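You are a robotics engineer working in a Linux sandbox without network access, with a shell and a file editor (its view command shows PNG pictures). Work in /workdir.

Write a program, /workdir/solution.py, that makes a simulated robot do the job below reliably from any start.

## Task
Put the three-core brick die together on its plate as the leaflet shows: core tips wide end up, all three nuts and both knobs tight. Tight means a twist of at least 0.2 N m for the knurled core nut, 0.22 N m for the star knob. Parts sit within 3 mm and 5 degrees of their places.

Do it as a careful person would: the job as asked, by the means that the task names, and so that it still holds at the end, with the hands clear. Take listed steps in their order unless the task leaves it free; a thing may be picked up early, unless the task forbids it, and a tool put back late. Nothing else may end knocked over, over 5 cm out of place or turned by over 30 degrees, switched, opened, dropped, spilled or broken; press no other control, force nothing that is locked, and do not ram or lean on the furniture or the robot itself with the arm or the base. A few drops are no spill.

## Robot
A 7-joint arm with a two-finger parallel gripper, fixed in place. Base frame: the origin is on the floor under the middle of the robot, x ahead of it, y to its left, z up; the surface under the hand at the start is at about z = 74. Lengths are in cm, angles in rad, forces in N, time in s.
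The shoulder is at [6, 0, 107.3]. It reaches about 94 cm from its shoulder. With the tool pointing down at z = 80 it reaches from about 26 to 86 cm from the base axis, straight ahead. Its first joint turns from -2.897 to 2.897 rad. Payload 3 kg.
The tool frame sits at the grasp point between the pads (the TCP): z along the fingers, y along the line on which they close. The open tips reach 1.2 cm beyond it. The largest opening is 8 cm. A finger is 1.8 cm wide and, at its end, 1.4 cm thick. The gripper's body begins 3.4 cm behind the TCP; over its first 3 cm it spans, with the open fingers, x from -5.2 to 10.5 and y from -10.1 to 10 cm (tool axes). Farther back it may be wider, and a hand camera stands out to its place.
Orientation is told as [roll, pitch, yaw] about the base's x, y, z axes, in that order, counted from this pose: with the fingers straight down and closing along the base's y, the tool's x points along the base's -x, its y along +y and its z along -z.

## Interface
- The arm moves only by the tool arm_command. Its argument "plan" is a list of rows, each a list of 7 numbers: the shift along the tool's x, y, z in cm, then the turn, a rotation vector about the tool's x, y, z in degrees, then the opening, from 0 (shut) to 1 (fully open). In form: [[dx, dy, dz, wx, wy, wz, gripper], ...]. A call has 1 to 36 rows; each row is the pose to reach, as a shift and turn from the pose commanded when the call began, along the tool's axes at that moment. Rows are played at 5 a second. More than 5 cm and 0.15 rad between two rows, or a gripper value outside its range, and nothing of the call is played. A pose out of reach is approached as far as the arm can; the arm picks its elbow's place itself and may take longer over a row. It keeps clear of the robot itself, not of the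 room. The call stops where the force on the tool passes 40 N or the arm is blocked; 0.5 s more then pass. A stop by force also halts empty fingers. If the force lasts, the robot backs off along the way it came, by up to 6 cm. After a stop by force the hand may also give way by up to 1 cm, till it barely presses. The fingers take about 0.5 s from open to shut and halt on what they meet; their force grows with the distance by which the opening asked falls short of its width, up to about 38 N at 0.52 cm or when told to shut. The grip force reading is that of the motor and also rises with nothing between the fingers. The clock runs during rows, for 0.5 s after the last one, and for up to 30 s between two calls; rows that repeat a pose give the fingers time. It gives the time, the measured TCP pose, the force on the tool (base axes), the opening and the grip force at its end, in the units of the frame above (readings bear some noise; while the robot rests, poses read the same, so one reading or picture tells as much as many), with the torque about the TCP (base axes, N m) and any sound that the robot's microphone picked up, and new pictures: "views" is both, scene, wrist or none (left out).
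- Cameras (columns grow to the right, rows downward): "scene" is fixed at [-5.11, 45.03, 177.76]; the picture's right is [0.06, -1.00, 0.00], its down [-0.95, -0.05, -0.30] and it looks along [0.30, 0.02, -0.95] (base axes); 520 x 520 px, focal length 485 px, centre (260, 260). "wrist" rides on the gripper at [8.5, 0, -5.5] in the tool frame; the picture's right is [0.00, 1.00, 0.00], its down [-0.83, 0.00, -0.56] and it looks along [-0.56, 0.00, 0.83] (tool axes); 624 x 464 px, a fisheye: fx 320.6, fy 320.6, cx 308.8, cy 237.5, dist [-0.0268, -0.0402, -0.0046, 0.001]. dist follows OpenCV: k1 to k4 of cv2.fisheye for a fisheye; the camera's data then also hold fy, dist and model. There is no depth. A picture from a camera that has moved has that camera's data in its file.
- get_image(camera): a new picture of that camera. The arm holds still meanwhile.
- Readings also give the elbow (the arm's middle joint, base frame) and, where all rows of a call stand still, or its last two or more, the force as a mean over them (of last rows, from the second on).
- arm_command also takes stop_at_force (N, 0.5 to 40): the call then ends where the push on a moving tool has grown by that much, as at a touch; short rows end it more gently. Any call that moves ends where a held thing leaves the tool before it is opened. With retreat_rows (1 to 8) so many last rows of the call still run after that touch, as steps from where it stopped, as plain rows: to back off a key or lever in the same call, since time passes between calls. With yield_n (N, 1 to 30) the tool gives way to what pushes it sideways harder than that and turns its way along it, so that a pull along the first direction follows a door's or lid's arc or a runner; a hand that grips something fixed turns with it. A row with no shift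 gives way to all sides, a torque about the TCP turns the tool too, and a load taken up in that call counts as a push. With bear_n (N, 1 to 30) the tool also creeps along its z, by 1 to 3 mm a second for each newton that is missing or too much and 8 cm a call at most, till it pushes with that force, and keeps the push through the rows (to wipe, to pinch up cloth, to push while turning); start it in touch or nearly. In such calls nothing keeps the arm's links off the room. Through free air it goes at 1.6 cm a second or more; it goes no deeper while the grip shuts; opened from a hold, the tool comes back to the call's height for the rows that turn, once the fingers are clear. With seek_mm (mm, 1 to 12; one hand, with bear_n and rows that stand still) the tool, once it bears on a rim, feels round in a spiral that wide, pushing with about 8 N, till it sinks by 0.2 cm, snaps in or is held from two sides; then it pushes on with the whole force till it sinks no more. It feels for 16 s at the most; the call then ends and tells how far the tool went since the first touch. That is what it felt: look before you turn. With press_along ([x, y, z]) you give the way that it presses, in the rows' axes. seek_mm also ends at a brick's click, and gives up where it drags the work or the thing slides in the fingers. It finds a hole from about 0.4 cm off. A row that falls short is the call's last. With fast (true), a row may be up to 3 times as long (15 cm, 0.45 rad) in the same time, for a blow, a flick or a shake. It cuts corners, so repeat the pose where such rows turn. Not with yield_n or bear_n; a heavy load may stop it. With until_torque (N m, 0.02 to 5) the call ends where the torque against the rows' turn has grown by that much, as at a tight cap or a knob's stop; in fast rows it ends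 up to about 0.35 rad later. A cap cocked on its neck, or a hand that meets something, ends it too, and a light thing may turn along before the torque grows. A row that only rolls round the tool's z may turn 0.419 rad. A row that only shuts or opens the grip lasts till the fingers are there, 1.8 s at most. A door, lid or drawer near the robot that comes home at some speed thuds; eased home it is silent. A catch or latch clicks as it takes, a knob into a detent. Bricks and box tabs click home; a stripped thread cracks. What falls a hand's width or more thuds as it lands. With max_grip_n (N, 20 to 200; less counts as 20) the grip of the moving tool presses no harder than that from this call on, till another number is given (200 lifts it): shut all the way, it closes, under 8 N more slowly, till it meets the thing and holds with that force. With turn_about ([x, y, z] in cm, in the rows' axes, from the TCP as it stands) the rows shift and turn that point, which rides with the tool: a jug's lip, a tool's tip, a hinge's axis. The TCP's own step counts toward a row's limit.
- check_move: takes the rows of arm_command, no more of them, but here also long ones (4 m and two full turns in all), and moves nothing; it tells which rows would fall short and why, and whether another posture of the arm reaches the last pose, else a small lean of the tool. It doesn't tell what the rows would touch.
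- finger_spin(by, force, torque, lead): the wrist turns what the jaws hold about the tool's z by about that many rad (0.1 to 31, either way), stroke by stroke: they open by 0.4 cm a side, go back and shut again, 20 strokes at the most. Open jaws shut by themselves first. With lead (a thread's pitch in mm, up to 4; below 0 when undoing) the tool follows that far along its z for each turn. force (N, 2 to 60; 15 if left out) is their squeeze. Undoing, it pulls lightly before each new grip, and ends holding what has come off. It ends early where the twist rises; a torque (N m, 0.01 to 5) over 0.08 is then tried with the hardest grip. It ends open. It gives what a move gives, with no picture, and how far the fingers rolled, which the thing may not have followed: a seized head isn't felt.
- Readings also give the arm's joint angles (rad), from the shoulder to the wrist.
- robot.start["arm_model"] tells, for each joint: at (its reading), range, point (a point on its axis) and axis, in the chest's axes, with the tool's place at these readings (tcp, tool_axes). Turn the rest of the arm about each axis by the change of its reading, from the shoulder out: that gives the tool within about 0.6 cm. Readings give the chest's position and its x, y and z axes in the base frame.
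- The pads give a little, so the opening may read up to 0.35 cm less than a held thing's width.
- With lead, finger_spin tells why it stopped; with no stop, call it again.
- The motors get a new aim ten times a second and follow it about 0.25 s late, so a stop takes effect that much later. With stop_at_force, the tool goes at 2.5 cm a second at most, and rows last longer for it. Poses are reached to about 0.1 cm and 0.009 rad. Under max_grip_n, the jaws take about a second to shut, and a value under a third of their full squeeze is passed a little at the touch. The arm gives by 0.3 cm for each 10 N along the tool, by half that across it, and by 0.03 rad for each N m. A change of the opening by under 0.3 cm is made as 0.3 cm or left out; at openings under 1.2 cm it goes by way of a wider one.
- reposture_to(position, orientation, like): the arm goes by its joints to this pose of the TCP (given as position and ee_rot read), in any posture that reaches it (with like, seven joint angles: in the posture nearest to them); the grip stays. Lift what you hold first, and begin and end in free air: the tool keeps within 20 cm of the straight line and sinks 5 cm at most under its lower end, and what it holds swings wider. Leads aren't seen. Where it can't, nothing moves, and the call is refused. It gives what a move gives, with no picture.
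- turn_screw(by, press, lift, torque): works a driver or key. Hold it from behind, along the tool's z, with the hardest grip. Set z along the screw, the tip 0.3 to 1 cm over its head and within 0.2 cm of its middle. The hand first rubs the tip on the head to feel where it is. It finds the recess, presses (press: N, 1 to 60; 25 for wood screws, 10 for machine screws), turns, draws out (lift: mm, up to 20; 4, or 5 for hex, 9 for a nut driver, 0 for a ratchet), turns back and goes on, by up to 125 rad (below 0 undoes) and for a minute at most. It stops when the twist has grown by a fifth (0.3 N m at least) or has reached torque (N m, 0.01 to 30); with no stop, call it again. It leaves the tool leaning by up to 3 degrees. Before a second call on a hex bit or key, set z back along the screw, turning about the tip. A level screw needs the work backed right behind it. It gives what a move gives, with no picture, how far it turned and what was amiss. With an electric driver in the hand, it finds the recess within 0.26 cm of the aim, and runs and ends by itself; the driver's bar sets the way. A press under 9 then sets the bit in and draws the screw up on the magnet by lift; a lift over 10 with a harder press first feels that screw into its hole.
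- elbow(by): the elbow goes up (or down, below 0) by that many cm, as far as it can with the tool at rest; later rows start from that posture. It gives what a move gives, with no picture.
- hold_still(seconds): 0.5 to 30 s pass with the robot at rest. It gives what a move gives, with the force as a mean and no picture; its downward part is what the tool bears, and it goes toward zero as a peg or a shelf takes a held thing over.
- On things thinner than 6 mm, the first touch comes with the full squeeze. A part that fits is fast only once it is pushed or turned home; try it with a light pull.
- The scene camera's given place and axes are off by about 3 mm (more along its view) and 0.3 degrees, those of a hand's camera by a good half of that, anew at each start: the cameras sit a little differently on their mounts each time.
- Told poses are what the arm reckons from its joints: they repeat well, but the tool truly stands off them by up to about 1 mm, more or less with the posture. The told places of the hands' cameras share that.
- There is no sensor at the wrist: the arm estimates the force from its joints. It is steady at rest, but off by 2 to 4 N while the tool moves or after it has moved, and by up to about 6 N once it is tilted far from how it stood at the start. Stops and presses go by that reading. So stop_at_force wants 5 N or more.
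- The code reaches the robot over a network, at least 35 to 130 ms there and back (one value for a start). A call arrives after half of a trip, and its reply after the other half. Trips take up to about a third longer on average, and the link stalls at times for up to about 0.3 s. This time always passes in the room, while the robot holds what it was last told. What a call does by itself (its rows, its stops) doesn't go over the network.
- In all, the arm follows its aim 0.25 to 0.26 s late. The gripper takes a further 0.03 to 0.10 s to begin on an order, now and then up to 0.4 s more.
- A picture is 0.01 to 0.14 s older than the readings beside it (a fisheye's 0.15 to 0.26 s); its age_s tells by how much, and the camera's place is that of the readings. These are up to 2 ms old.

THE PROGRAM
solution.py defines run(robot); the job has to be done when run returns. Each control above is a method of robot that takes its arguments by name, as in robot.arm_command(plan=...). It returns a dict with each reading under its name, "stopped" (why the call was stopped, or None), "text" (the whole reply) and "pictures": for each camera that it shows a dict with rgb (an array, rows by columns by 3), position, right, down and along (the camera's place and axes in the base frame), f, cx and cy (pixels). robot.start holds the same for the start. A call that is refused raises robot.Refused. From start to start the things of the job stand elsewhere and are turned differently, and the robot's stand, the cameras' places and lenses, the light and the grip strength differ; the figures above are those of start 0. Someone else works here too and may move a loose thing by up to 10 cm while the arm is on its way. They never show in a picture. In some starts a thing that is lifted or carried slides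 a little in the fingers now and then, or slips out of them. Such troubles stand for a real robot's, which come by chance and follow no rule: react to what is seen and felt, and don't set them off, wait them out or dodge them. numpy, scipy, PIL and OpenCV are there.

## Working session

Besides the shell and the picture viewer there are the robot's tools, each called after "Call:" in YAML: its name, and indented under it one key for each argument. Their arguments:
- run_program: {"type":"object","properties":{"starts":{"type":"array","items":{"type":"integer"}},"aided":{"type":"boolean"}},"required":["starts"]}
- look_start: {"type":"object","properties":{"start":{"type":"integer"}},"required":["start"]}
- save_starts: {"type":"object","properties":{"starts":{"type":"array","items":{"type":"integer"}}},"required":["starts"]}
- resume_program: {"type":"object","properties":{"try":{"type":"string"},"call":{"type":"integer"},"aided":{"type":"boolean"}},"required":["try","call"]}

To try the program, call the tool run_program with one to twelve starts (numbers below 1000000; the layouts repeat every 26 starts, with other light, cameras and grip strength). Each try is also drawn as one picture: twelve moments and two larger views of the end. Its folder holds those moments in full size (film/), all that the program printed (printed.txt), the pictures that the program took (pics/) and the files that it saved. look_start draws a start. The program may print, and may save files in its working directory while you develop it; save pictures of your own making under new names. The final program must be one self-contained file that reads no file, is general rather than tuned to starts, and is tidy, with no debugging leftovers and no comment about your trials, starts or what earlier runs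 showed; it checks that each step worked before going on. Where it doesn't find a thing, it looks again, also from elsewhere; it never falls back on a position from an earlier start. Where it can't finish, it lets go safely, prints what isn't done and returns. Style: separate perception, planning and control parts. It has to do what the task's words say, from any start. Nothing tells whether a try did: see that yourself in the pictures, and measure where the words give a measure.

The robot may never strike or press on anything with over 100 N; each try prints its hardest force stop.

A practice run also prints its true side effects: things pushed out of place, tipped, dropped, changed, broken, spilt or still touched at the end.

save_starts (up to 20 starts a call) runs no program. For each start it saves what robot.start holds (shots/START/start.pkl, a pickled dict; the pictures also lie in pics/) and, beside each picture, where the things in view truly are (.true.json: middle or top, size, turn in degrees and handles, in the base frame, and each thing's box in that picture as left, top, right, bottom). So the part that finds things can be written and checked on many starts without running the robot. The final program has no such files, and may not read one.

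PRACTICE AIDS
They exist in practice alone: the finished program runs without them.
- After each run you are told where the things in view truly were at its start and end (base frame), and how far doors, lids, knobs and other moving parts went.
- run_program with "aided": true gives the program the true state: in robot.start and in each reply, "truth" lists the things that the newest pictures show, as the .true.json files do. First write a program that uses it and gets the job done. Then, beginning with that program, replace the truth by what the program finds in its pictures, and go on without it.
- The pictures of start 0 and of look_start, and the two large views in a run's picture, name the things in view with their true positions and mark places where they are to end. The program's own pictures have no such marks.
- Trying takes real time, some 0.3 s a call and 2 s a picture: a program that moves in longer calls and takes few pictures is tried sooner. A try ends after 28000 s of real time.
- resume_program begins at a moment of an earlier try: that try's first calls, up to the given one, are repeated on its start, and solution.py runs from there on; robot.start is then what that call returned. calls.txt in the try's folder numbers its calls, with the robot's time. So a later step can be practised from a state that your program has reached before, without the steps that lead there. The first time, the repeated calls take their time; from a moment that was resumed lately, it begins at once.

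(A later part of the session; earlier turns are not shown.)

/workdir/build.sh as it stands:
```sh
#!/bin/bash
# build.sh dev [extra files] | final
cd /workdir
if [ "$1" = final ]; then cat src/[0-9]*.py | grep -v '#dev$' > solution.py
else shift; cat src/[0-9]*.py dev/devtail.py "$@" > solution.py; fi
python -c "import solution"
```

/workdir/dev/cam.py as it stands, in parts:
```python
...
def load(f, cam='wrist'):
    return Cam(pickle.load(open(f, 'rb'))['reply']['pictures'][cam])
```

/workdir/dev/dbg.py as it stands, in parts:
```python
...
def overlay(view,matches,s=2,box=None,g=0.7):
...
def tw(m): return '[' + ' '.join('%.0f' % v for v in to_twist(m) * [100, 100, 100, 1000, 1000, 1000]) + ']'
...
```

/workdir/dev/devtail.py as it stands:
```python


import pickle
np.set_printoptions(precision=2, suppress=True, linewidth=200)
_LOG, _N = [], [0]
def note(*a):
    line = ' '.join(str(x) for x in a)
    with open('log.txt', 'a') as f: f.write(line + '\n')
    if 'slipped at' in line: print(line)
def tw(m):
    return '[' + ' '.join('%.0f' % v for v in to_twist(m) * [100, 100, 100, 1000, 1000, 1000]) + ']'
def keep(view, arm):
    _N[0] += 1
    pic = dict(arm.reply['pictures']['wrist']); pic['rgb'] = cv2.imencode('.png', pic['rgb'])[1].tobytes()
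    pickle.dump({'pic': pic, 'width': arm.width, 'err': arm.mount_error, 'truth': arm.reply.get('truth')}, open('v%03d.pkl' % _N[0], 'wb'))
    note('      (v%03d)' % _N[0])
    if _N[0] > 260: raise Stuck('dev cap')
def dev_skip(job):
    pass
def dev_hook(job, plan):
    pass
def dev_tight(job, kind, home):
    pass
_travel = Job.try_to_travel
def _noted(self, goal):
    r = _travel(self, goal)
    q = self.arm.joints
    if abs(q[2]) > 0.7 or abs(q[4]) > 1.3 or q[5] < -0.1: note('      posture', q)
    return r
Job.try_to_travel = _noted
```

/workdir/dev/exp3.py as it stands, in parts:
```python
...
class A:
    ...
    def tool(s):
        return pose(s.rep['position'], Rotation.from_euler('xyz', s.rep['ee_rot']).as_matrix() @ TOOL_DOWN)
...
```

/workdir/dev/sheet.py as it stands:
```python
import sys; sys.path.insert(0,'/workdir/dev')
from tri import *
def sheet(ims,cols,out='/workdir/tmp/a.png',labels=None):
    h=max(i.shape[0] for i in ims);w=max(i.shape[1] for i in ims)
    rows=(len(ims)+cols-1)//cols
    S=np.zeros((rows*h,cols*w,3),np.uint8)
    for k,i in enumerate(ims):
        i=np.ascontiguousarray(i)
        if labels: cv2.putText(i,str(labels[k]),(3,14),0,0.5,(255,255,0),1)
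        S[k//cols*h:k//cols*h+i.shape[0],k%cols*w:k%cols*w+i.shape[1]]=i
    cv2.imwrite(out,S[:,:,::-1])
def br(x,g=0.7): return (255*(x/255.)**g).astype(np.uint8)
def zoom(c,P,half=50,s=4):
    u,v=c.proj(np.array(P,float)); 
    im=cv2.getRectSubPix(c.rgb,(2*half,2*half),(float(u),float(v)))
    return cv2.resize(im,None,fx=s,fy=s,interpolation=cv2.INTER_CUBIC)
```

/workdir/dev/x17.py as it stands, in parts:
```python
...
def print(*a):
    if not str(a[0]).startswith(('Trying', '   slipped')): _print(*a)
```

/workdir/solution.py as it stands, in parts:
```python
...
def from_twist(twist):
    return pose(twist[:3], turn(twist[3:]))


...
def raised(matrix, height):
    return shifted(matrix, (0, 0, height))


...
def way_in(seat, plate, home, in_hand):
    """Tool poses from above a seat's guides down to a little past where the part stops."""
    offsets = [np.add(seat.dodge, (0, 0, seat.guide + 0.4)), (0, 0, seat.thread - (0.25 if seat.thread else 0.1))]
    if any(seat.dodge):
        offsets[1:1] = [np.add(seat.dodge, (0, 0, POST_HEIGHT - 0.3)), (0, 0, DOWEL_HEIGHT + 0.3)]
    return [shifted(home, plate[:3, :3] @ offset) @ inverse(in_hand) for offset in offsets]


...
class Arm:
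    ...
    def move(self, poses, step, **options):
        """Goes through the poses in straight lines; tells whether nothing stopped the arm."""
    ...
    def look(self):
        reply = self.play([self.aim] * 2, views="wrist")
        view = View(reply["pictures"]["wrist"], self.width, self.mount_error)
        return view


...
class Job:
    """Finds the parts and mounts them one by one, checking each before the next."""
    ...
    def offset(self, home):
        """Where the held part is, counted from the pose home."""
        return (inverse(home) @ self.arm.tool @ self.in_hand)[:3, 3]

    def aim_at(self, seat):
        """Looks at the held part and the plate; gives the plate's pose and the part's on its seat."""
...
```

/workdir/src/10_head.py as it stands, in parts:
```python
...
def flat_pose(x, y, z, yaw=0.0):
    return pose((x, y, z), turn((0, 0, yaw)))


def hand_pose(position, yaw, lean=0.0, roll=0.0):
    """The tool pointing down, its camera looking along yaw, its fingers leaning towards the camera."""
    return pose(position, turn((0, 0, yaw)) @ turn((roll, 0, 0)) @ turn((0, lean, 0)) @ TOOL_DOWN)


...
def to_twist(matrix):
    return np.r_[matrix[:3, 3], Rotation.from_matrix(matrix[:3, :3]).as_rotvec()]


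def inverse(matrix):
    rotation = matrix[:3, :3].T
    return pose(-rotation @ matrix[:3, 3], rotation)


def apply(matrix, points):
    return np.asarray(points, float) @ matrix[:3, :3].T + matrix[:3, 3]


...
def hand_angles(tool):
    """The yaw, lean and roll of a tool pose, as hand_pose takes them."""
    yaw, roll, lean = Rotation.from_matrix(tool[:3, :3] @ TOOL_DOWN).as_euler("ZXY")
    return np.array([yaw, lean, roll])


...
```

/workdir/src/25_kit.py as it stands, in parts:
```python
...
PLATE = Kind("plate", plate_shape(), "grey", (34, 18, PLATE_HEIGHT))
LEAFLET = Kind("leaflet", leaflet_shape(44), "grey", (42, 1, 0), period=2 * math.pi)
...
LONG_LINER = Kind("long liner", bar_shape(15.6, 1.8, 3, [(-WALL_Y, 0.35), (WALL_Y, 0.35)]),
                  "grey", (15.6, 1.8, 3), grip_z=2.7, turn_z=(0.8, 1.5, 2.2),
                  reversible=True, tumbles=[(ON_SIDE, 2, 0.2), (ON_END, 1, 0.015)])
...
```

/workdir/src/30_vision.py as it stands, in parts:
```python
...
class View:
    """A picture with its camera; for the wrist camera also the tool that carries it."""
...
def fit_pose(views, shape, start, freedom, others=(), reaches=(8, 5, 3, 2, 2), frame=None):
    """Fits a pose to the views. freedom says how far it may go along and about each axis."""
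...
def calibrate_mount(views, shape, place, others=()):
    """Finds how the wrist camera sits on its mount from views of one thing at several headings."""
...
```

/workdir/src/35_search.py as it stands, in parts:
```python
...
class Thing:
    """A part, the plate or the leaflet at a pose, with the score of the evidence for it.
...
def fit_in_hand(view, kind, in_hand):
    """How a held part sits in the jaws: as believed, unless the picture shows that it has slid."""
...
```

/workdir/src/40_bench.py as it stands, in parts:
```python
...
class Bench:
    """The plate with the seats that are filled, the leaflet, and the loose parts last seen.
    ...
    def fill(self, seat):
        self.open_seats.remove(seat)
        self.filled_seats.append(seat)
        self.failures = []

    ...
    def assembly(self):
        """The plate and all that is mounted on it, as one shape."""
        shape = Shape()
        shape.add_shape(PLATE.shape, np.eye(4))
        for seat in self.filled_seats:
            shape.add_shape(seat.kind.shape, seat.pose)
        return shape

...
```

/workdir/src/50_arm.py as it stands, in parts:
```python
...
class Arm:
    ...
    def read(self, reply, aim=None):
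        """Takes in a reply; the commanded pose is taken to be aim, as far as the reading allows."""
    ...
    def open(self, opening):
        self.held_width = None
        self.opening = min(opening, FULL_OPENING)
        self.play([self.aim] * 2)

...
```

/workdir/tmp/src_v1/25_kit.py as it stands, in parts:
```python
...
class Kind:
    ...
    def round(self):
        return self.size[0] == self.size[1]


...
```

View /workdir/tmp/a.png

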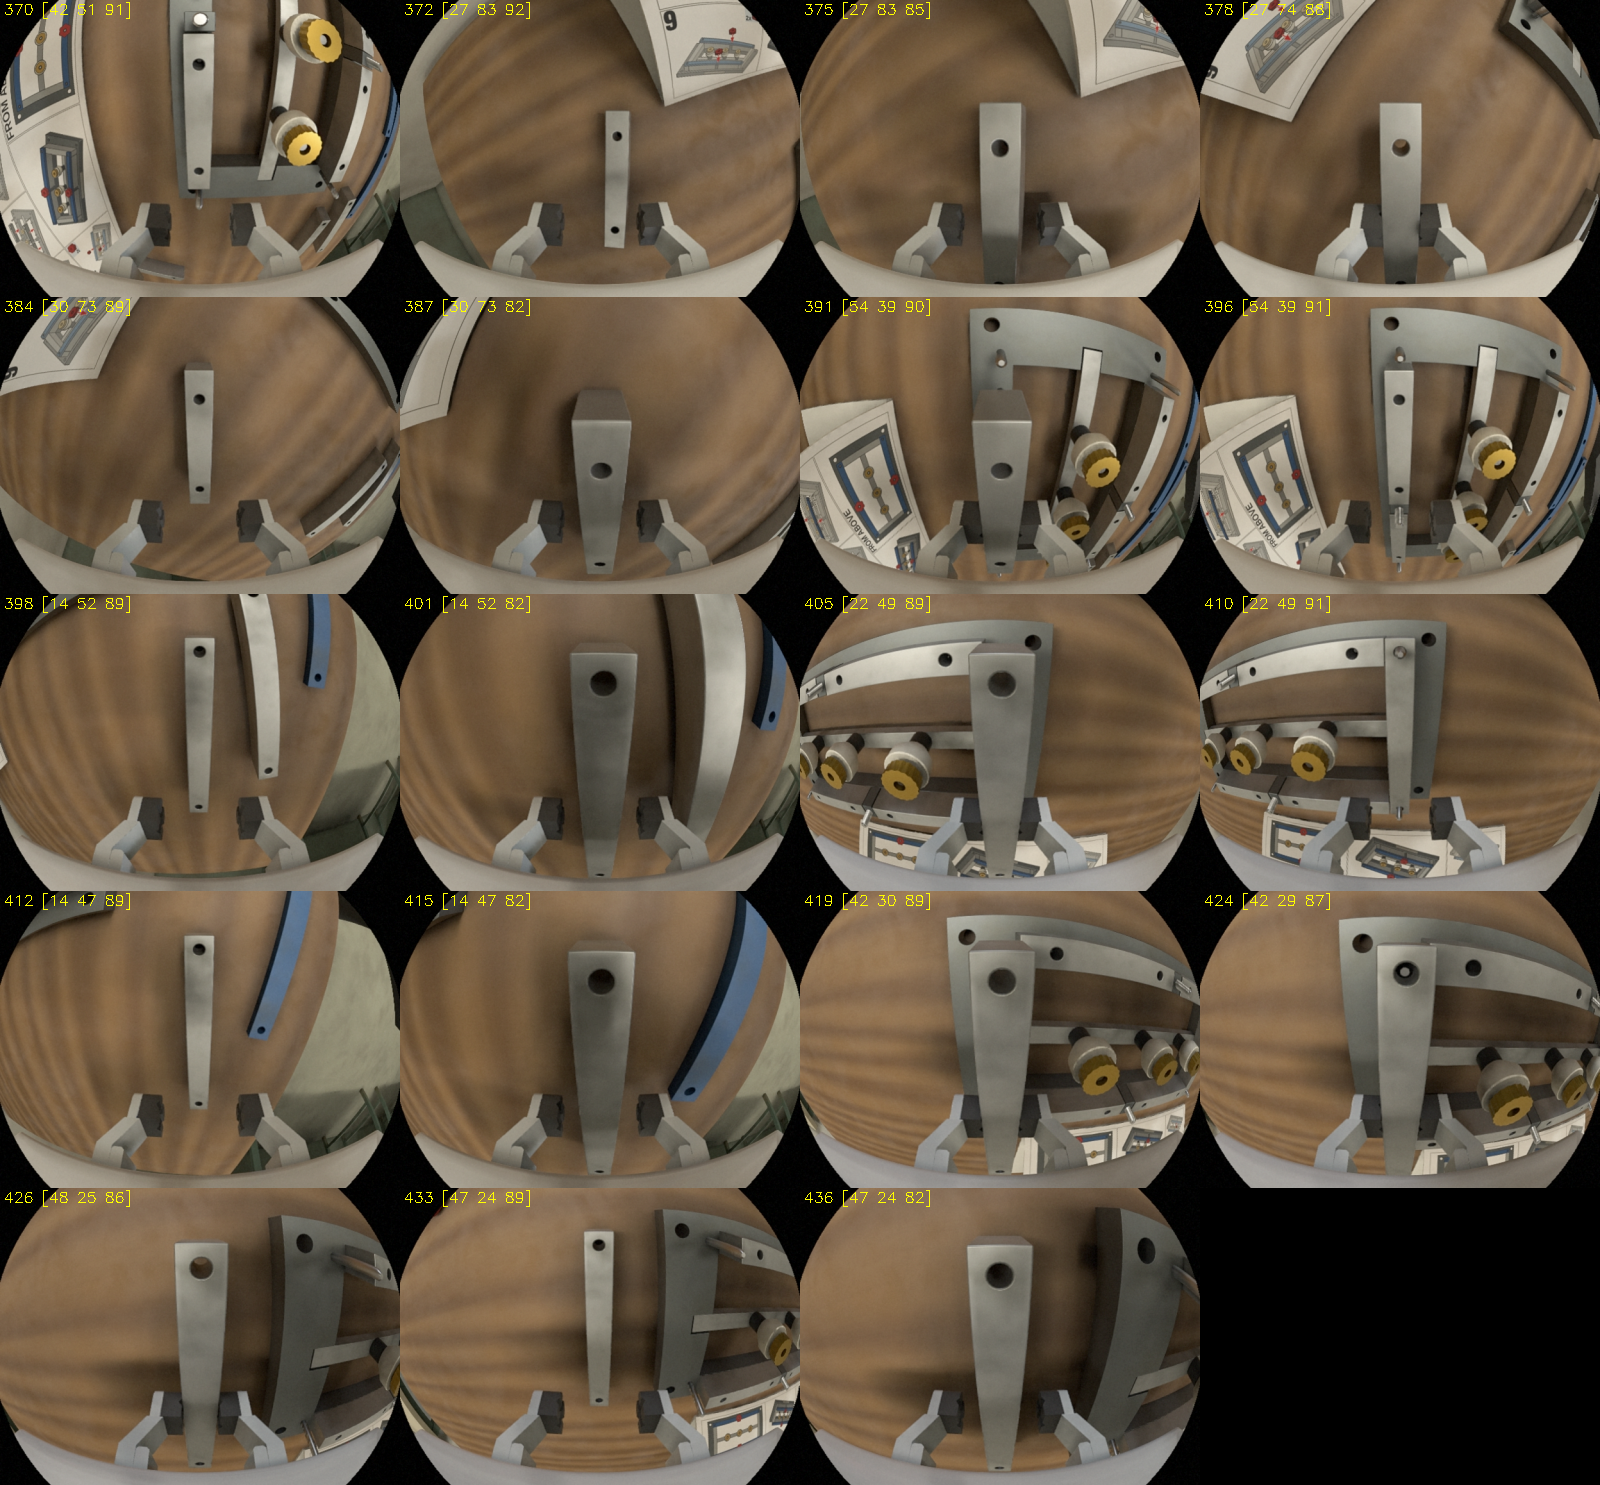

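View /workdir/tmp/b.png

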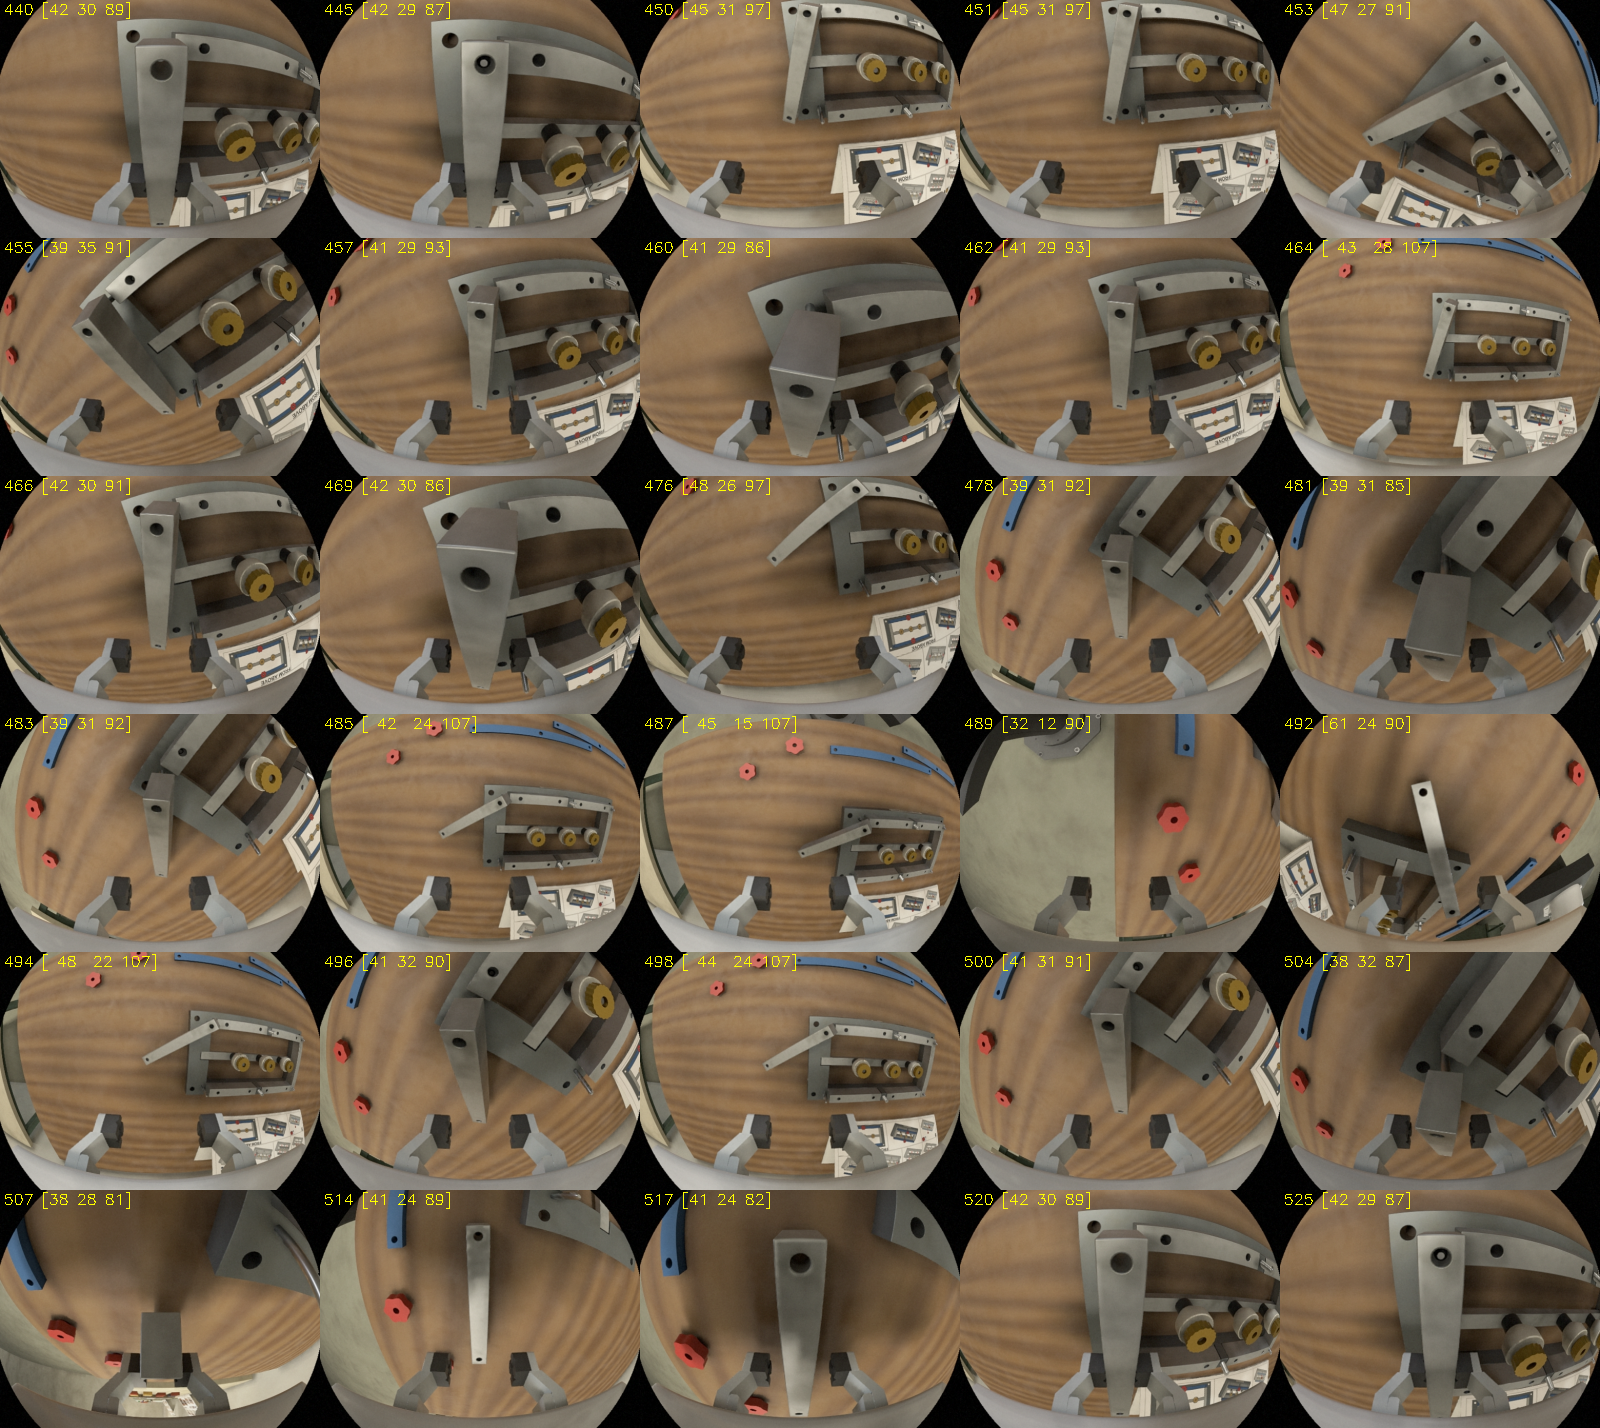

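```bash
cd /workdir && cat > tmp/r266.py <<'P'
exec(open('/workdir/dev/dbg.py').read())
def pv(d,n,width=8.0,err=None):
    j=json.load(open(f'/workdir/runs/{d}/pics/{n:03d}_wrist.json')); j['rgb']=cv2.imread(f'/workdir/runs/{d}/pics/{n:03d}_wrist.png')[:,:,::-1].copy()
    return View(j,width,err)
d='036_start266'
P0=flat_pose(37.95,45.08,74,-math.pi/4)
views=[pv(d,n) for n in (8,11,14,16)]
print([v.eye for v in views])
err,P=calibrate_mount(views,PLATE.shape,P0)
print(err,to_twist(P))
b=Bench(Thing(PLATE,P),Thing(LEAFLET,P@flat_pose(0,20,0)))
for s in list(b.open_seats)[:14]: b.fill(s)
ims=[]
for n in (405,419,424,440,445,520,525):
    if n==419: b.fill(b.open_seats[0])
    seat=b.open_seats[0]
    v=pv(d,n,1.79,err)
    ih=inverse(hand_pose((0,0,2.7),0))
    fit=fit_in_hand(v,LONG_LINER,ih)
    v.hand.append((LONG_LINER.shape,fit.pose))
    shape, frame = b.assembly(), P @ seat.pose
    freedom = np.array([0.15, 0.15, 0.08, 0.002, 0.002, 0.004])
    f = fit_pose([v], shape, P, freedom, (), (5, 3, 2, 2), frame)
    print(n,'tool',v.tool[:3,3],hand_angles(v.tool),'plate',f.support,f.count,tw(inverse(frame) @ f.pose @ seat.pose))
    print('   holes in plate frame',apply(inverse(f.pose)@fit.pose,[(6.9,0,0),(-6.9,0,0)]).tolist())
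    ims.append(overlay(v,fit.edges+f.edges,2,(130,30,560,464)))
sheet(ims[1:3]+ims[5:7],2)
P
timeout 300 python tmp/r266.py
```

```text
[array([32.99, 47.83, 96.42]), array([32.64, 43.03, 96.45]), array([36.79, 39.7 , 96.41]), array([41.71, 41.33, 96.47])]
[-0.107  0.177 -0.389 -0.002 -0.     0.   ] [37.964 45.095 73.974  0.     0.    -0.779]
      in hand long liner firm 0.72 [-0 0 -0 -0 -0 -1]
405 tool [28.304 54.712 83.85 ] [0.797 0.004 0.001] plate 0.843008816242218 1027 [14 4 -1 -1 -2 -1]
   holes in plate frame [[-13.633153677568574, 6.816950667767378, 7.151200562657253], [-13.539837314960542, -6.982504609044389, 7.230737470702009]]
      in hand long liner firm 0.69 [-1 1 -0 0 -1 -0]
419 tool [47.593 35.603 83.832] [ 0.797  0.003 -0.   ] plate 0.723272442817688 1007 [-13 5 4 0 -3 -1]
   holes in plate frame [[13.519181050927447, 7.049494413972853, 7.090578863763385], [13.606538229456419, -6.750098702139526, 7.150566805079121]]
      in hand long liner firm 0.30 [-0 2 -0 0 0 1]
      SLID 0.30>0.45 [6 5 -13 -1 -115 2]
424 tool [47.543 35.469 81.435] [0.811 0.013 0.006] plate 0.7175287008285522 784 [-13 3 7 1 -1 -1]
   holes in plate frame [[13.410327594571243, 7.0918114161995005, 5.5326765535419185], [13.6570870558513, -6.635987431402337, 4.1446388854470655]]
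      in hand long liner firm 0.60 [1 1 0 -0 -2 -2]
440 tool [47.667 35.642 83.911] [0.791 0.006 0.002] plate 0.7388601899147034 1014 [-13 4 3 -0 -2 -1]
   holes in plate frame [[13.55944872475025, 7.1028428969399835, 7.151593550992407], [13.586454635664733, -6.696802563963154, 7.246755697621717]]
      in hand long liner firm 0.34 [-1 1 -0 0 -0 1]
445 tool [47.571 35.521 81.458] [0.811 0.007 0.005] plate 0.716892421245575 778 [-14 5 3 1 -1 -1]
   holes in plate frame [[13.446755920914015, 6.9667332294107425, 4.705763438303303], [13.708861548170525, -6.830447869161979, 4.801127862215428]]
      in hand long liner firm 0.62 [-1 1 -0 0 -1 -0]
      SLID 0.62>0.72 [-3 1 3 1 1 1]
520 tool [47.644 35.578 83.93 ] [ 0.793 -0.001 -0.003] plate 0.715496838092804 1005 [-10 6 6 -0 -2 -1]
   holes in plate frame [[13.628344716786849, 7.073105154194765, 7.140075623251657], [13.64072604387892, -6.726842345791697, 7.176071461298069]]
      in hand long liner firm 0.20 [0 -1 0 -0 -1 0]
      SLID 0.20>0.69 [1 0 -13 0 -122 -0]
525 tool [47.493 35.426 81.452] [0.792 0.005 0.006] plate 0.694438636302948 781 [-15 4 6 0 -0 -1]
   holes in plate frame [[13.600790708645619, 7.121917375130984, 5.663453226817869], [13.59788578338295, -6.584931192826055, 4.062736544671021]]
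```

View /workdir/tmp/a.png

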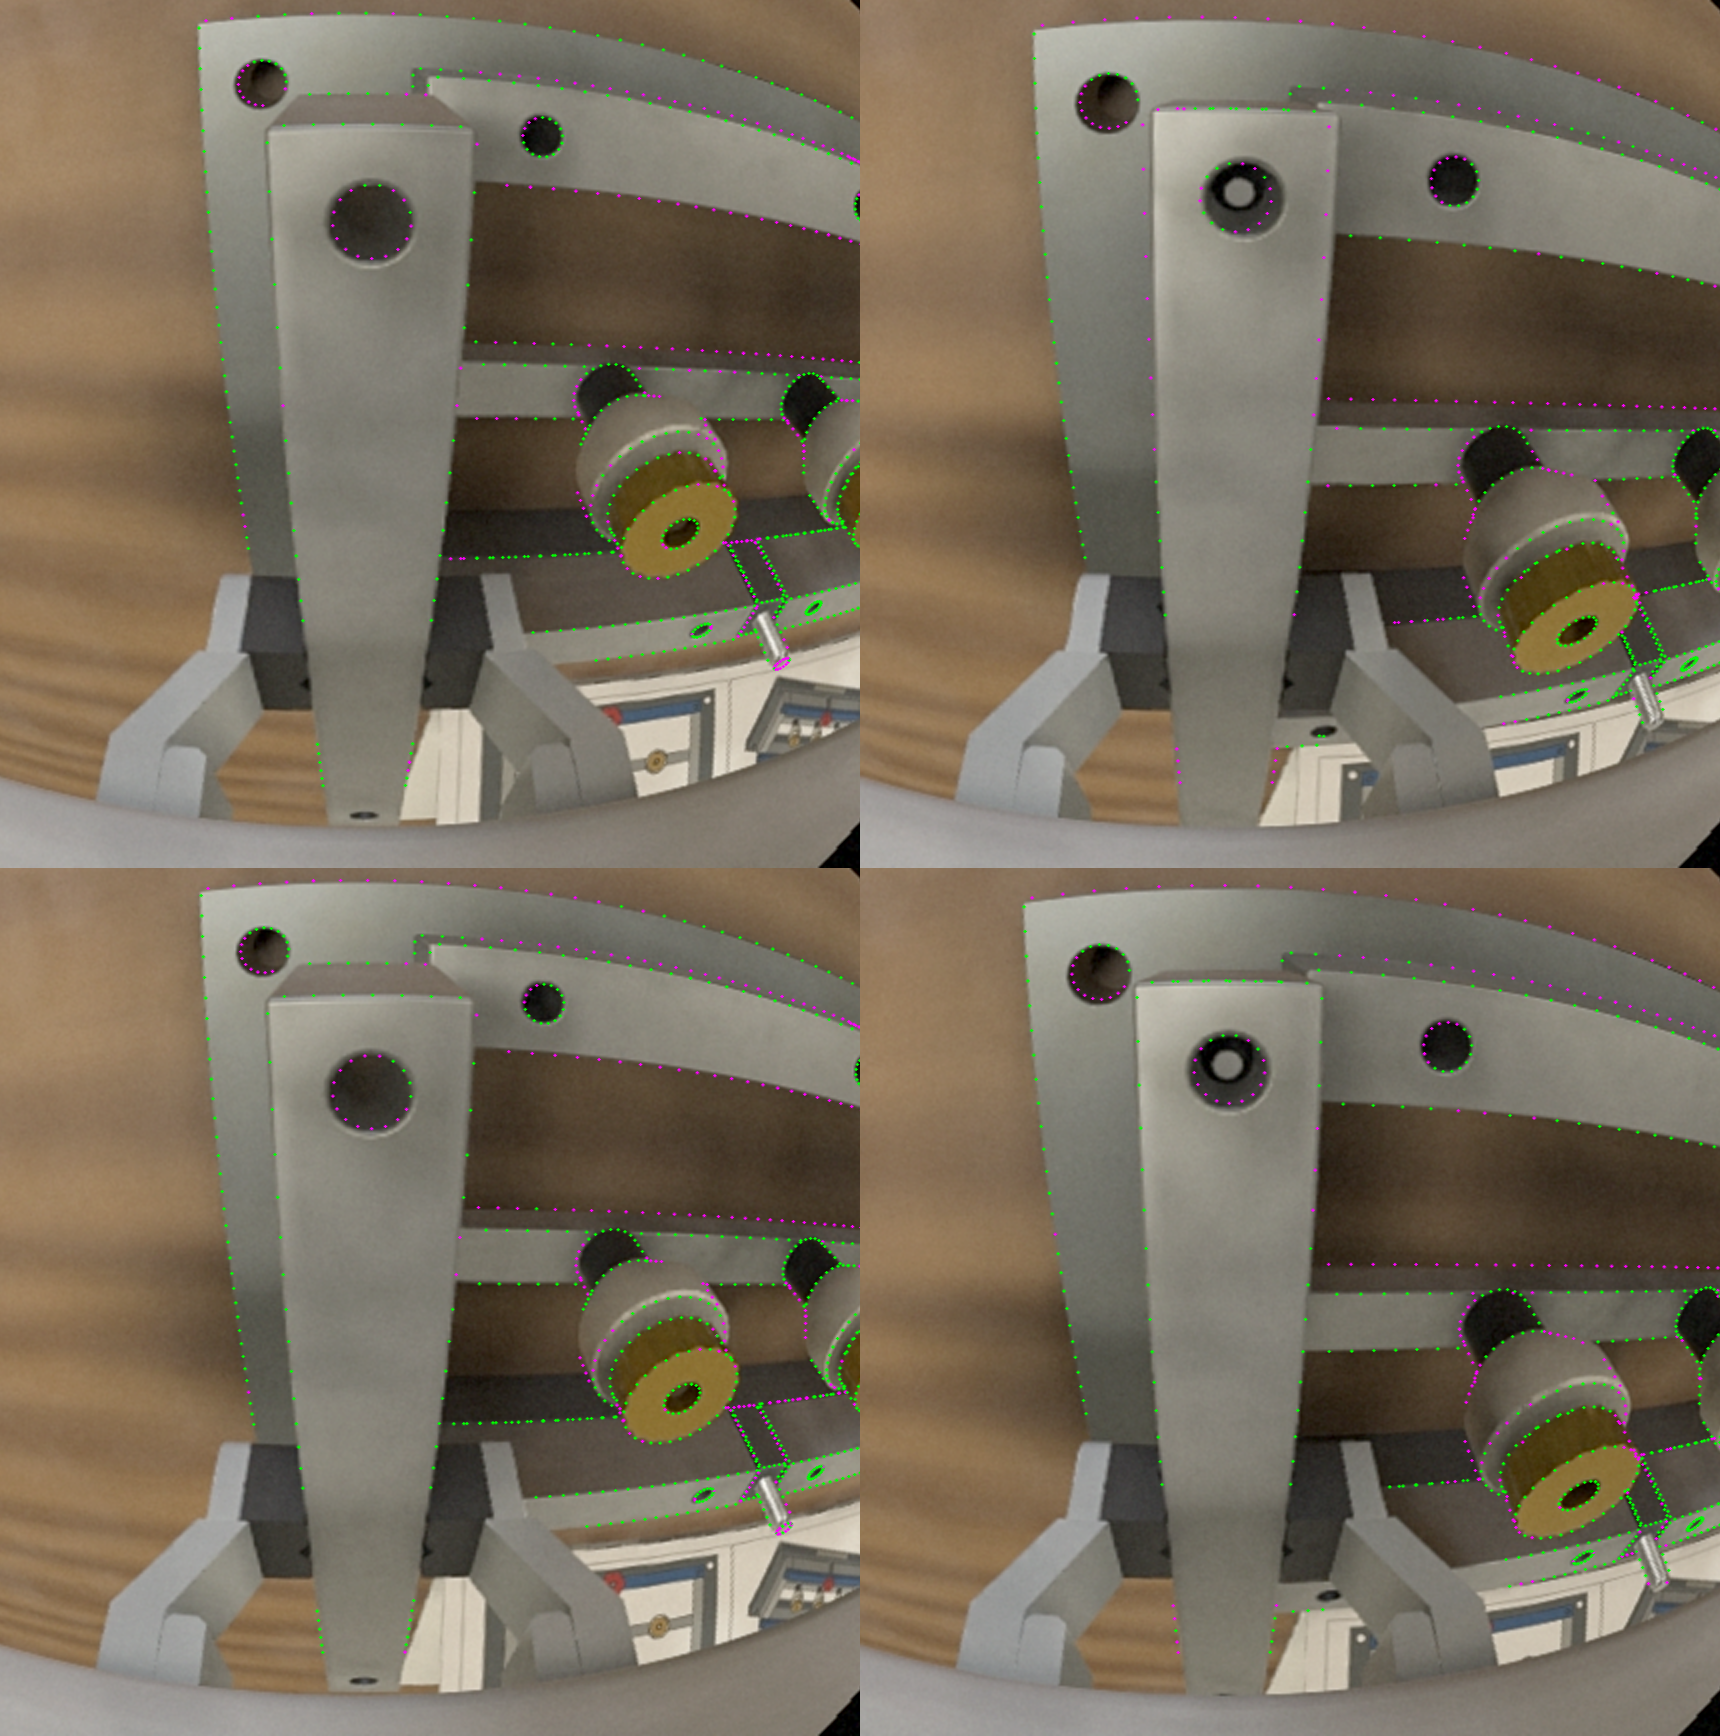

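```bash
cd /workdir && for d in $(ls runs | grep -E '^0(2[5-9]|3[0-5])'); do [ -f runs/$d/log.txt ] && dev/lg.sh $d | grep -E "^(longL|shortL|clamp|bridge)" | grep -E " d(0\.[2-9]|[1-9])" | sed "s/^/$d /" | cut -c1-220; done; echo; cat runs/0{29,34,35}*/log.txt | grep -c "^long liner"; cat dev/x18.py; python - <<'P'
import pickle
z=pickle.load(open('/workdir/runs/035_start100/v070.pkl','rb')); print(z['truth'][:3]); 
P
grep -h "^leaflet" runs/0{29,34,35}*/log.txt | sed 's/.*mount/mount/' | cut -c1-140
```

```text
027_start36 longL t1095: d2.91 f2.59 f0.01 s0.86
027_start37 longL t1026: d2.48 f-0.11 s0.78
027_start40 longL t1066: d2.57 f-0.01 s0.80
029_start31 longL t1583: d2.62 f0.04 s0.87
029_start46 longL t1253: d2.58 F40 f-0.01 s0.86
029_start47 clamp bar t1177: d1.91 f0.02 s0.90
034_start79 longL t1166: d2.87 f0.02 s0.93
034_start86 clamp bar t1318: PUSH PUSH d1.91 f-0.05 s0.95
035_start118 longL t1080: d2.76 f-0.02 s0.92
035_start124 longL t1115: d2.59 f0.03 s0.97
035_start95 longL t1147: SLID(0.60>0.77 [-3 4 -2 1 1 -1]) d2.65 f2.64 SLID(0.14>0.76 [-5 0 0 0 68 0]) !the part slipped out of the fingers SLIP s0.92 s0.86

72

def x_work(self):
    arm = self.arm
    def show(tag):
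        r = arm.reply
        print(tag, r['time'], r['position'], hand_angles(arm.tool), 'span %.1f' % arm_span(arm.tool), r['joint angles'], r['elbow'], r['stopped'], [l for l in r['text'].split('\n') if 'reach' in l])
    show('start')
    P = from_twist(np.array(PL))
    self.bench = b = Bench(Thing(PLATE, P), Thing(LEAFLET, P @ flat_pose(0, 20, 0, 0)))
    b.fill(b.open_seats[0])
    _play = Arm.play
    def play(self, poses, **o):
        r = _play(self, poses, **o); show(' play %d' % len(poses)); return r
    Arm.play = play
    p = np.array([11.27, -46.46, 83])
    arm.opening = 4.0
    try: self.travel(hand_pose(p, bearing(p) + 0.52))
    except Setback as s: print(s)
    try: self.travel(hand_pose(p, bearing(p) + 0.52))
    except Setback as s: print(s)
    for p, t, lean in (((20, -50, 95), 0.67, -0.4), ((20, -50, 95), 1.5, 1.17), ((20, -50, 95), 0, 1.17), ((20, -50, 95), -1.2, 1.17), ((20, -50, 95), 0, 0)):
        p = np.array(p, float)
        try: self.travel(hand_pose(p, bearing(p) + t, lean))
        except Setback as s: print(s)
Job.work = x_work
PL = [48.6436,-27.4042,73.9868,0.0002,-0.0001,-2.3578]
[{'name': 'core bridge', 'centre': [45.0, 45.1, 78.0], 'size': [29.0, 1.6, 6.2], 'yaw': -45.0, 'tilt': 0, 'foot_top_z': [74.9, 81.1]}, {'name': 'core sleeve', 'centre': [45.0, 45.1, 77.0], 'size': [1.8, 1.8, 1.8], 'yaw': -59.0, 'tilt': 0, 'foot_top_z': [76.1, 77.9]}, {'name': 'core sleeve', 'centre': [39.9, 50.1, 77.0], 'size': [1.8, 1.8, 1.8], 'yaw': 86.0, 'tilt': 0, 'foot_top_z': [76.1, 77.9]}]
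mount [ 0.19  0.05 -0.16  0.    0.   -0.  ] plate [38.0612 52.0711 73.9902 0.0 0.0001 -0.7844]
mount [ 0.21  0.24 -0.12 -0.    0.    0.  ] plate [41.5408 55.6589 73.9851 0.0001 0.0 -0.7883]
mount [-0.06  0.23 -0.28 -0.   -0.   -0.  ] plate [37.9605 52.1483 73.9772 0.0001 0.0002 -0.7884]
mount [ 0.02  0.06  0.03 -0.    0.    0.  ] plate [41.4863 48.5564 73.9991 -0.0 0.0 -0.7892]
mount [-0.   -0.11 -0.14 -0.   -0.   -0.  ] plate [45.0478 -30.9034 73.9968 0.0001 -0.0 -2.3593]
mount [-0.24  0.08  0.06 -0.    0.    0.  ] plate [37.9658 45.0489 74.0005 -0.0001 -0.0002 -0.7893]
mount [-0.01  0.14  0.05 -0.    0.    0.  ] plate [37.9655 45.0183 73.9976 -0.0 -0.0 -0.7862]
mount [ 0.04  0.21 -0.17 -0.    0.    0.  ] plate [45.0689 45.0254 73.9843 -0.0001 -0.0004 -0.782]
mount [ 0.05 -0.07 -0.38  0.    0.    0.  ] plate [52.104 45.0455 73.9832 -0.0001 -0.0003 -0.7884]
mount [ 0.08  0.03 -0.32 -0.    0.   -0.  ] plate [34.4649 48.5587 73.9821 -0.0 -0.0001 -0.7874]
mount [ 0.17  0.18 -0.07 -0.    0.   -0.  ] plate [37.9678 45.0106 73.9899 0.0 0.0002 -0.7851]
mount [ 0.06  0.13 -0.21  0.    0.    0.  ] plate [30.8614 52.0785 73.9848 -0.0001 -0.0 -0.7875]
mount [ 0.02  0.11 -0.03  0.   -0.   -0.  ] plate [45.1083 45.0253 73.9946 0.0001 0.0001 -0.7857]
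mount [-0.01 -0.02 -0.27 -0.    0.    0.  ] plate [34.4673 48.6551 73.9866 0.0001 -0.0001 -0.7805]
mount [ 0.08 -0.06 -0.33  0.    0.    0.  ] plate [45.0344 44.9522 73.9847 -0.0001 -0.0 -0.7876]
mount [ 0.06  0.05 -0.17 -0.    0.    0.  ] plate [38.0135 45.0023 73.9894 -0.0001 -0.0001 -0.7828]
mount [ 0.14  0.1  -0.16  0.    0.    0.  ] plate [38.0138 45.0061 73.9883 0.0001 0.0002 -0.7892]
mount [ 0.05  0.09 -0.28 -0.   -0.   -0.  ] plate [53.6276 5.0899 73.9825 0.0001 0.0002 -1.5711]
mount [ 0.22  0.08 -0.12 -0.    0.    0.  ] plate [48.6215 -34.4805 73.9915 -0.0001 -0.0 -2.3546]
mount [ 0.17  0.25  0.17 -0.    0.   -0.  ] plate [44.9354 45.0312 74.0004 0.0 0.0002 -0.7856]
mount [-0.1   0.06 -0.05 -0.   -0.    0.  ] plate [45.0093 -30.8847 73.9956 -0.0001 -0.0001 -2.3564]
mount [ 0.1   0.1   0.15 -0.    0.    0.  ] plate [48.4947 -27.3894 74.004 -0.0003 0.0 -2.3572]
mount [-0.11  0.15 -0.41 -0.   -0.   -0.  ] plate [45.0798 45.0649 73.9734 0.0001 0.0001 -0.7869]
mount [-0.09  0.17  0.22 -0.   -0.   -0.  ] plate [34.453 48.7445 74.0055 0.0004 0.0002 -0.7883]
mount [ 0.01  0.1  -0.03 -0.    0.    0.  ] plate [45.1141 45.0225 73.995 0.0001 0.0001 -0.7857]
mount [ 0.11 -0.05 -0.41 -0.    0.    0.  ] plate [37.9546 52.1023 73.9807 -0.0001 0.0 -0.789]
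mount [ 0.02  0.16  0.02 -0.   -0.   -0.  ] plate [41.5118 55.6073 73.9955 -0.0 0.0 -0.7853]
mount [ 0.06  0.05  0.03 -0.    0.    0.  ] plate [37.9423 52.0926 73.9997 -0.0001 -0.0 -0.7862]
mount [-0.03  0.03  0.25  0.   -0.   -0.  ] plate [41.538 48.6428 74.0116 0.0001 0.0001 -0.7828]
mount [ 0.01  0.14 -0.13  0.    0.    0.  ] plate [30.9132 52.0897 73.9887 0.0 -0.0002 -0.7843]
mount [-0.02  0.17 -0.19 -0.    0.    0.  ] plate [58.7252 19.9954 73.9845 -0.0 -0.0001 -1.5698]
mount [ 0.04  0.1  -0.32 -0.   -0.   -0.  ] plate [37.9939 45.0183 73.9803 0.0 -0.0001 -0.7881]
mount [ 0.16  0.16 -0.8  -0.    0.    0.  ] plate [58.6489 15.0041 73.953 -0.0001 0.0 -1.5714]
mount [ 0.14  0.22 -0.01 -0.    0.    0.  ] plate [44.9713 -30.9757 73.9916 -0.0001 0.0 -2.3624]
mount [ 0.04  0.09 -0.06 -0.    0.    0.  ] plate [37.9021 44.9601 73.9936 -0.0001 -0.0001 -0.7867]
mount [-0.09  0.16  0.23 -0.   -0.   -0.  ] plate [34.4615 48.7385 74.0064 0.0003 0.0003 -0.7885]
```

```bash
cd /workdir && for s in 262 271; do echo $s; awk '{d=$2-p; p=$2; if($4=="finger_spin") printf "\n%s:SPIN(%.0f) ",$1,d; else if (seen) printf "%.1f ",d; if($4=="finger_spin") seen=1}' runs/036_start$s/calls.txt | cut -c1-150; echo; done
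```

```text
262

137:SPIN(63) 4.4 1.4 5.4 1.2 2.5 
143:SPIN(63) 4.0 1.4 7.4 1.2 2.5 
149:SPIN(40) 1.2 1.4 6.7 1.2 2.4 1.4 6.0 1.2 2.2 1.4 6.2 1.2 2.5 1.6 1.0 4.8 1.0 1.6 2.7 1.0 1.4 8.0 0.8 1.0 1.4 1.2 
176:SPIN(62) 4.4 1.5 5.8 1.2 2.4 
182:SPIN(62) 4.0 1.5 4.8 1.2 1.9 1.4 5.8 1.2 2.4 1.4 4.3 1.2 1.9 1.6 6.6 1.2 2.4 1.4 1.0 5.0 1.0 1.7 2.8 1.0 1.5 3.4 1.0 2.3 1.8 1.0 1.4 2.1 1.0 1.7 2
225:SPIN(62) 4.4 1.4 6.6 2.1 2.5 
231:SPIN(62) 4.0 1.4 7.5 1.2 2.4 
237:SPIN(70) 3.7 1.4 5.8 1.0 2.4 
243:SPIN(81) 3.2 1.4 3.4 1.2 1.3 1.4 5.4 1.4 2.4 1.4 6.7 1.3 2.4 
257:SPIN(15) 2.4 1.4 6.2 1.2 2.4 1.4 5.9 1.2 2.5 1.4 1.0 5.8 1.0 3.3 2.6 1.1 1.4 7.9 1.0 1.0 1.6 4.6 2.2 1.6 1.0 4.0 1.1 3.2 2.6 1.0 1.5 7.9 3.2 1.0 1
408:SPIN(64) 4.5 1.4 5.4 1.0 2.4 
414:SPIN(65) 4.5 1.4 2.1 1.2 1.2 1.4 3.2 1.2 1.0 2.0 8.2 1.2 2.5 1.4 1.0 5.5 1.0 1.7 2.6 1.0 1.5 7.8 5.2 1.1 1.6 1.3 
441:SPIN(64) 4.0 1.4 5.5 1.6 2.4 
447:SPIN(65) 4.0 1.4 5.4 1.2 2.4 
453:SPIN(13) 1.6 1.4 4.0 1.2 1.4 1.4 4.0 1.2 1.5 1.4 1.0 2.0 

271

129:SPIN(62) 4.4 1.3 7.0 1.1 2.4 
135:SPIN(62) 4.3 1.4 7.3 1.2 2.3 
141:SPIN(60) 4.3 1.4 5.4 1.1 1.8 1.3 7.0 1.1 2.4 1.3 6.2 1.3 2.4 
155:SPIN(14) 2.0 1.3 6.2 1.3 2.4 1.3 1.6 1.1 1.0 1.3 7.0 1.1 2.4 1.5 1.0 5.2 0.9 1.6 2.5 1.0 1.4 7.8 2.1 1.0 1.3 1.1 
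182:SPIN(62) 4.4 1.3 5.4 0.9 2.4 
188:SPIN(62) 4.4 1.3 5.8 1.1 1.8 1.3 6.6 1.1 2.4 1.4 3.4 1.2 1.1 1.4 6.1 1.0 2.3 1.6 1.0 3.3 0.9 1.7 2.7 0.9 1.5 6.1 1.0 1.3 1.2 
218:SPIN(62) 4.4 1.4 5.3 1.2 2.3 
224:SPIN(63) 4.3 1.4 6.5 1.2 2.4 
230:SPIN(75) 1.1 1.4 7.7 1.2 2.3 
236:SPIN(66) 4.7 1.4 6.9 1.4 2.3 
242:SPIN(59) 4.9 0.9 1.4 7.7 1.2 2.3 1.4 0.9 3.8 5.2 6.4 0.9 2.6 2.5 1.0 1.4 7.8 3.7 1.0 1.3 5.1 1.0 1.1 1.4 0.9 4.6 1.0 3.7 2.8 0.9 1.5 7.7 3.4 0.9 1
396:SPIN(64) 4.3 1.4 5.7 1.2 2.3 
402:SPIN(64) 4.4 1.3 3.1 1.2 1.3 1.4 5.7 1.1 1.6 1.3 1.2 1.2 0.7 1.6 0.9 5.4 0.9 1.7 2.5 1.0 1.4 7.8 5.3 1.0 1.6 1.2 
429:SPIN(66) 4.3 1.4 6.1 1.2 2.3 
435:SPIN(65) 4.4 1.3 4.7 1.1 1.6 1.3 1.7 1.1 1.0 1.3 2.9 0.9 1.2 1.5 1.0 1.8 
```

```bash
cd /workdir && cp solution.py tmp/solution_036.py && cat > dev/x19.py <<'P'

def x_setup(self, filled=15):
    arm = self.arm
    P = from_twist(np.array([37.964, 45.095, 73.974, 0, 0, -0.779]))
    arm.mount_error = np.array([-0.107, 0.177, -0.389, -0.002, 0, 0])
    self.bench = b = Bench(Thing(PLATE, P), Thing(LEAFLET, P @ flat_pose(0, 19, 0, 0)))
    for s in list(b.open_seats)[:filled]: b.fill(s)
    arm.opening, arm.held_width = 0.0, arm.width
    self.held, self.in_hand = LONG_LINER, inverse(hand_pose((0, 0, 2.7), 0))
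    return b.open_seats[0]
def x_show(self, tag, home):
    r = self.arm.reply
    t = [(t['centre'], t['yaw'], t['tilt'], t['foot_top_z']) for t in r.get('truth', []) if t['name'] == 'long liner' and t['centre'][0] > 42]
    print(tag, r['time'], 'off', self.offset(home), 'ang', (hand_angles(self.arm.tool) * 1000).round(), 'F', r['ft_force'], r['gripper_force'], t)
def x_work(self):
    arm = self.arm
    seat = x_setup(self)
    plate, home = self.aim_at(seat)
    x_show(self, 'hover', home)
    print([(t['centre'], t['yaw']) for t in arm.reply['truth'] if t['name'] == 'short liner'])
    poses = way_in(seat, plate, home, self.in_hand)
    arm.move([poses[0]] * 2, 0.5)
    for h in (4.1, 3.8, 3.5, 3.2, 3.0, 2.8, 2.6, 2.4, 2.0):
        ok = arm.move([raised(home, h) @ inverse(self.in_hand)], 0.3, stop_at_force=14)
        arm.look(); x_show(self, 'h %.1f %s' % (h, ok), home)
        if not ok: break
    arm.held_width = None
Job.work = x_work
Job.withdraw = lambda self: None
P
./build.sh dev dev/x19.py
```

```text
(no output)
```

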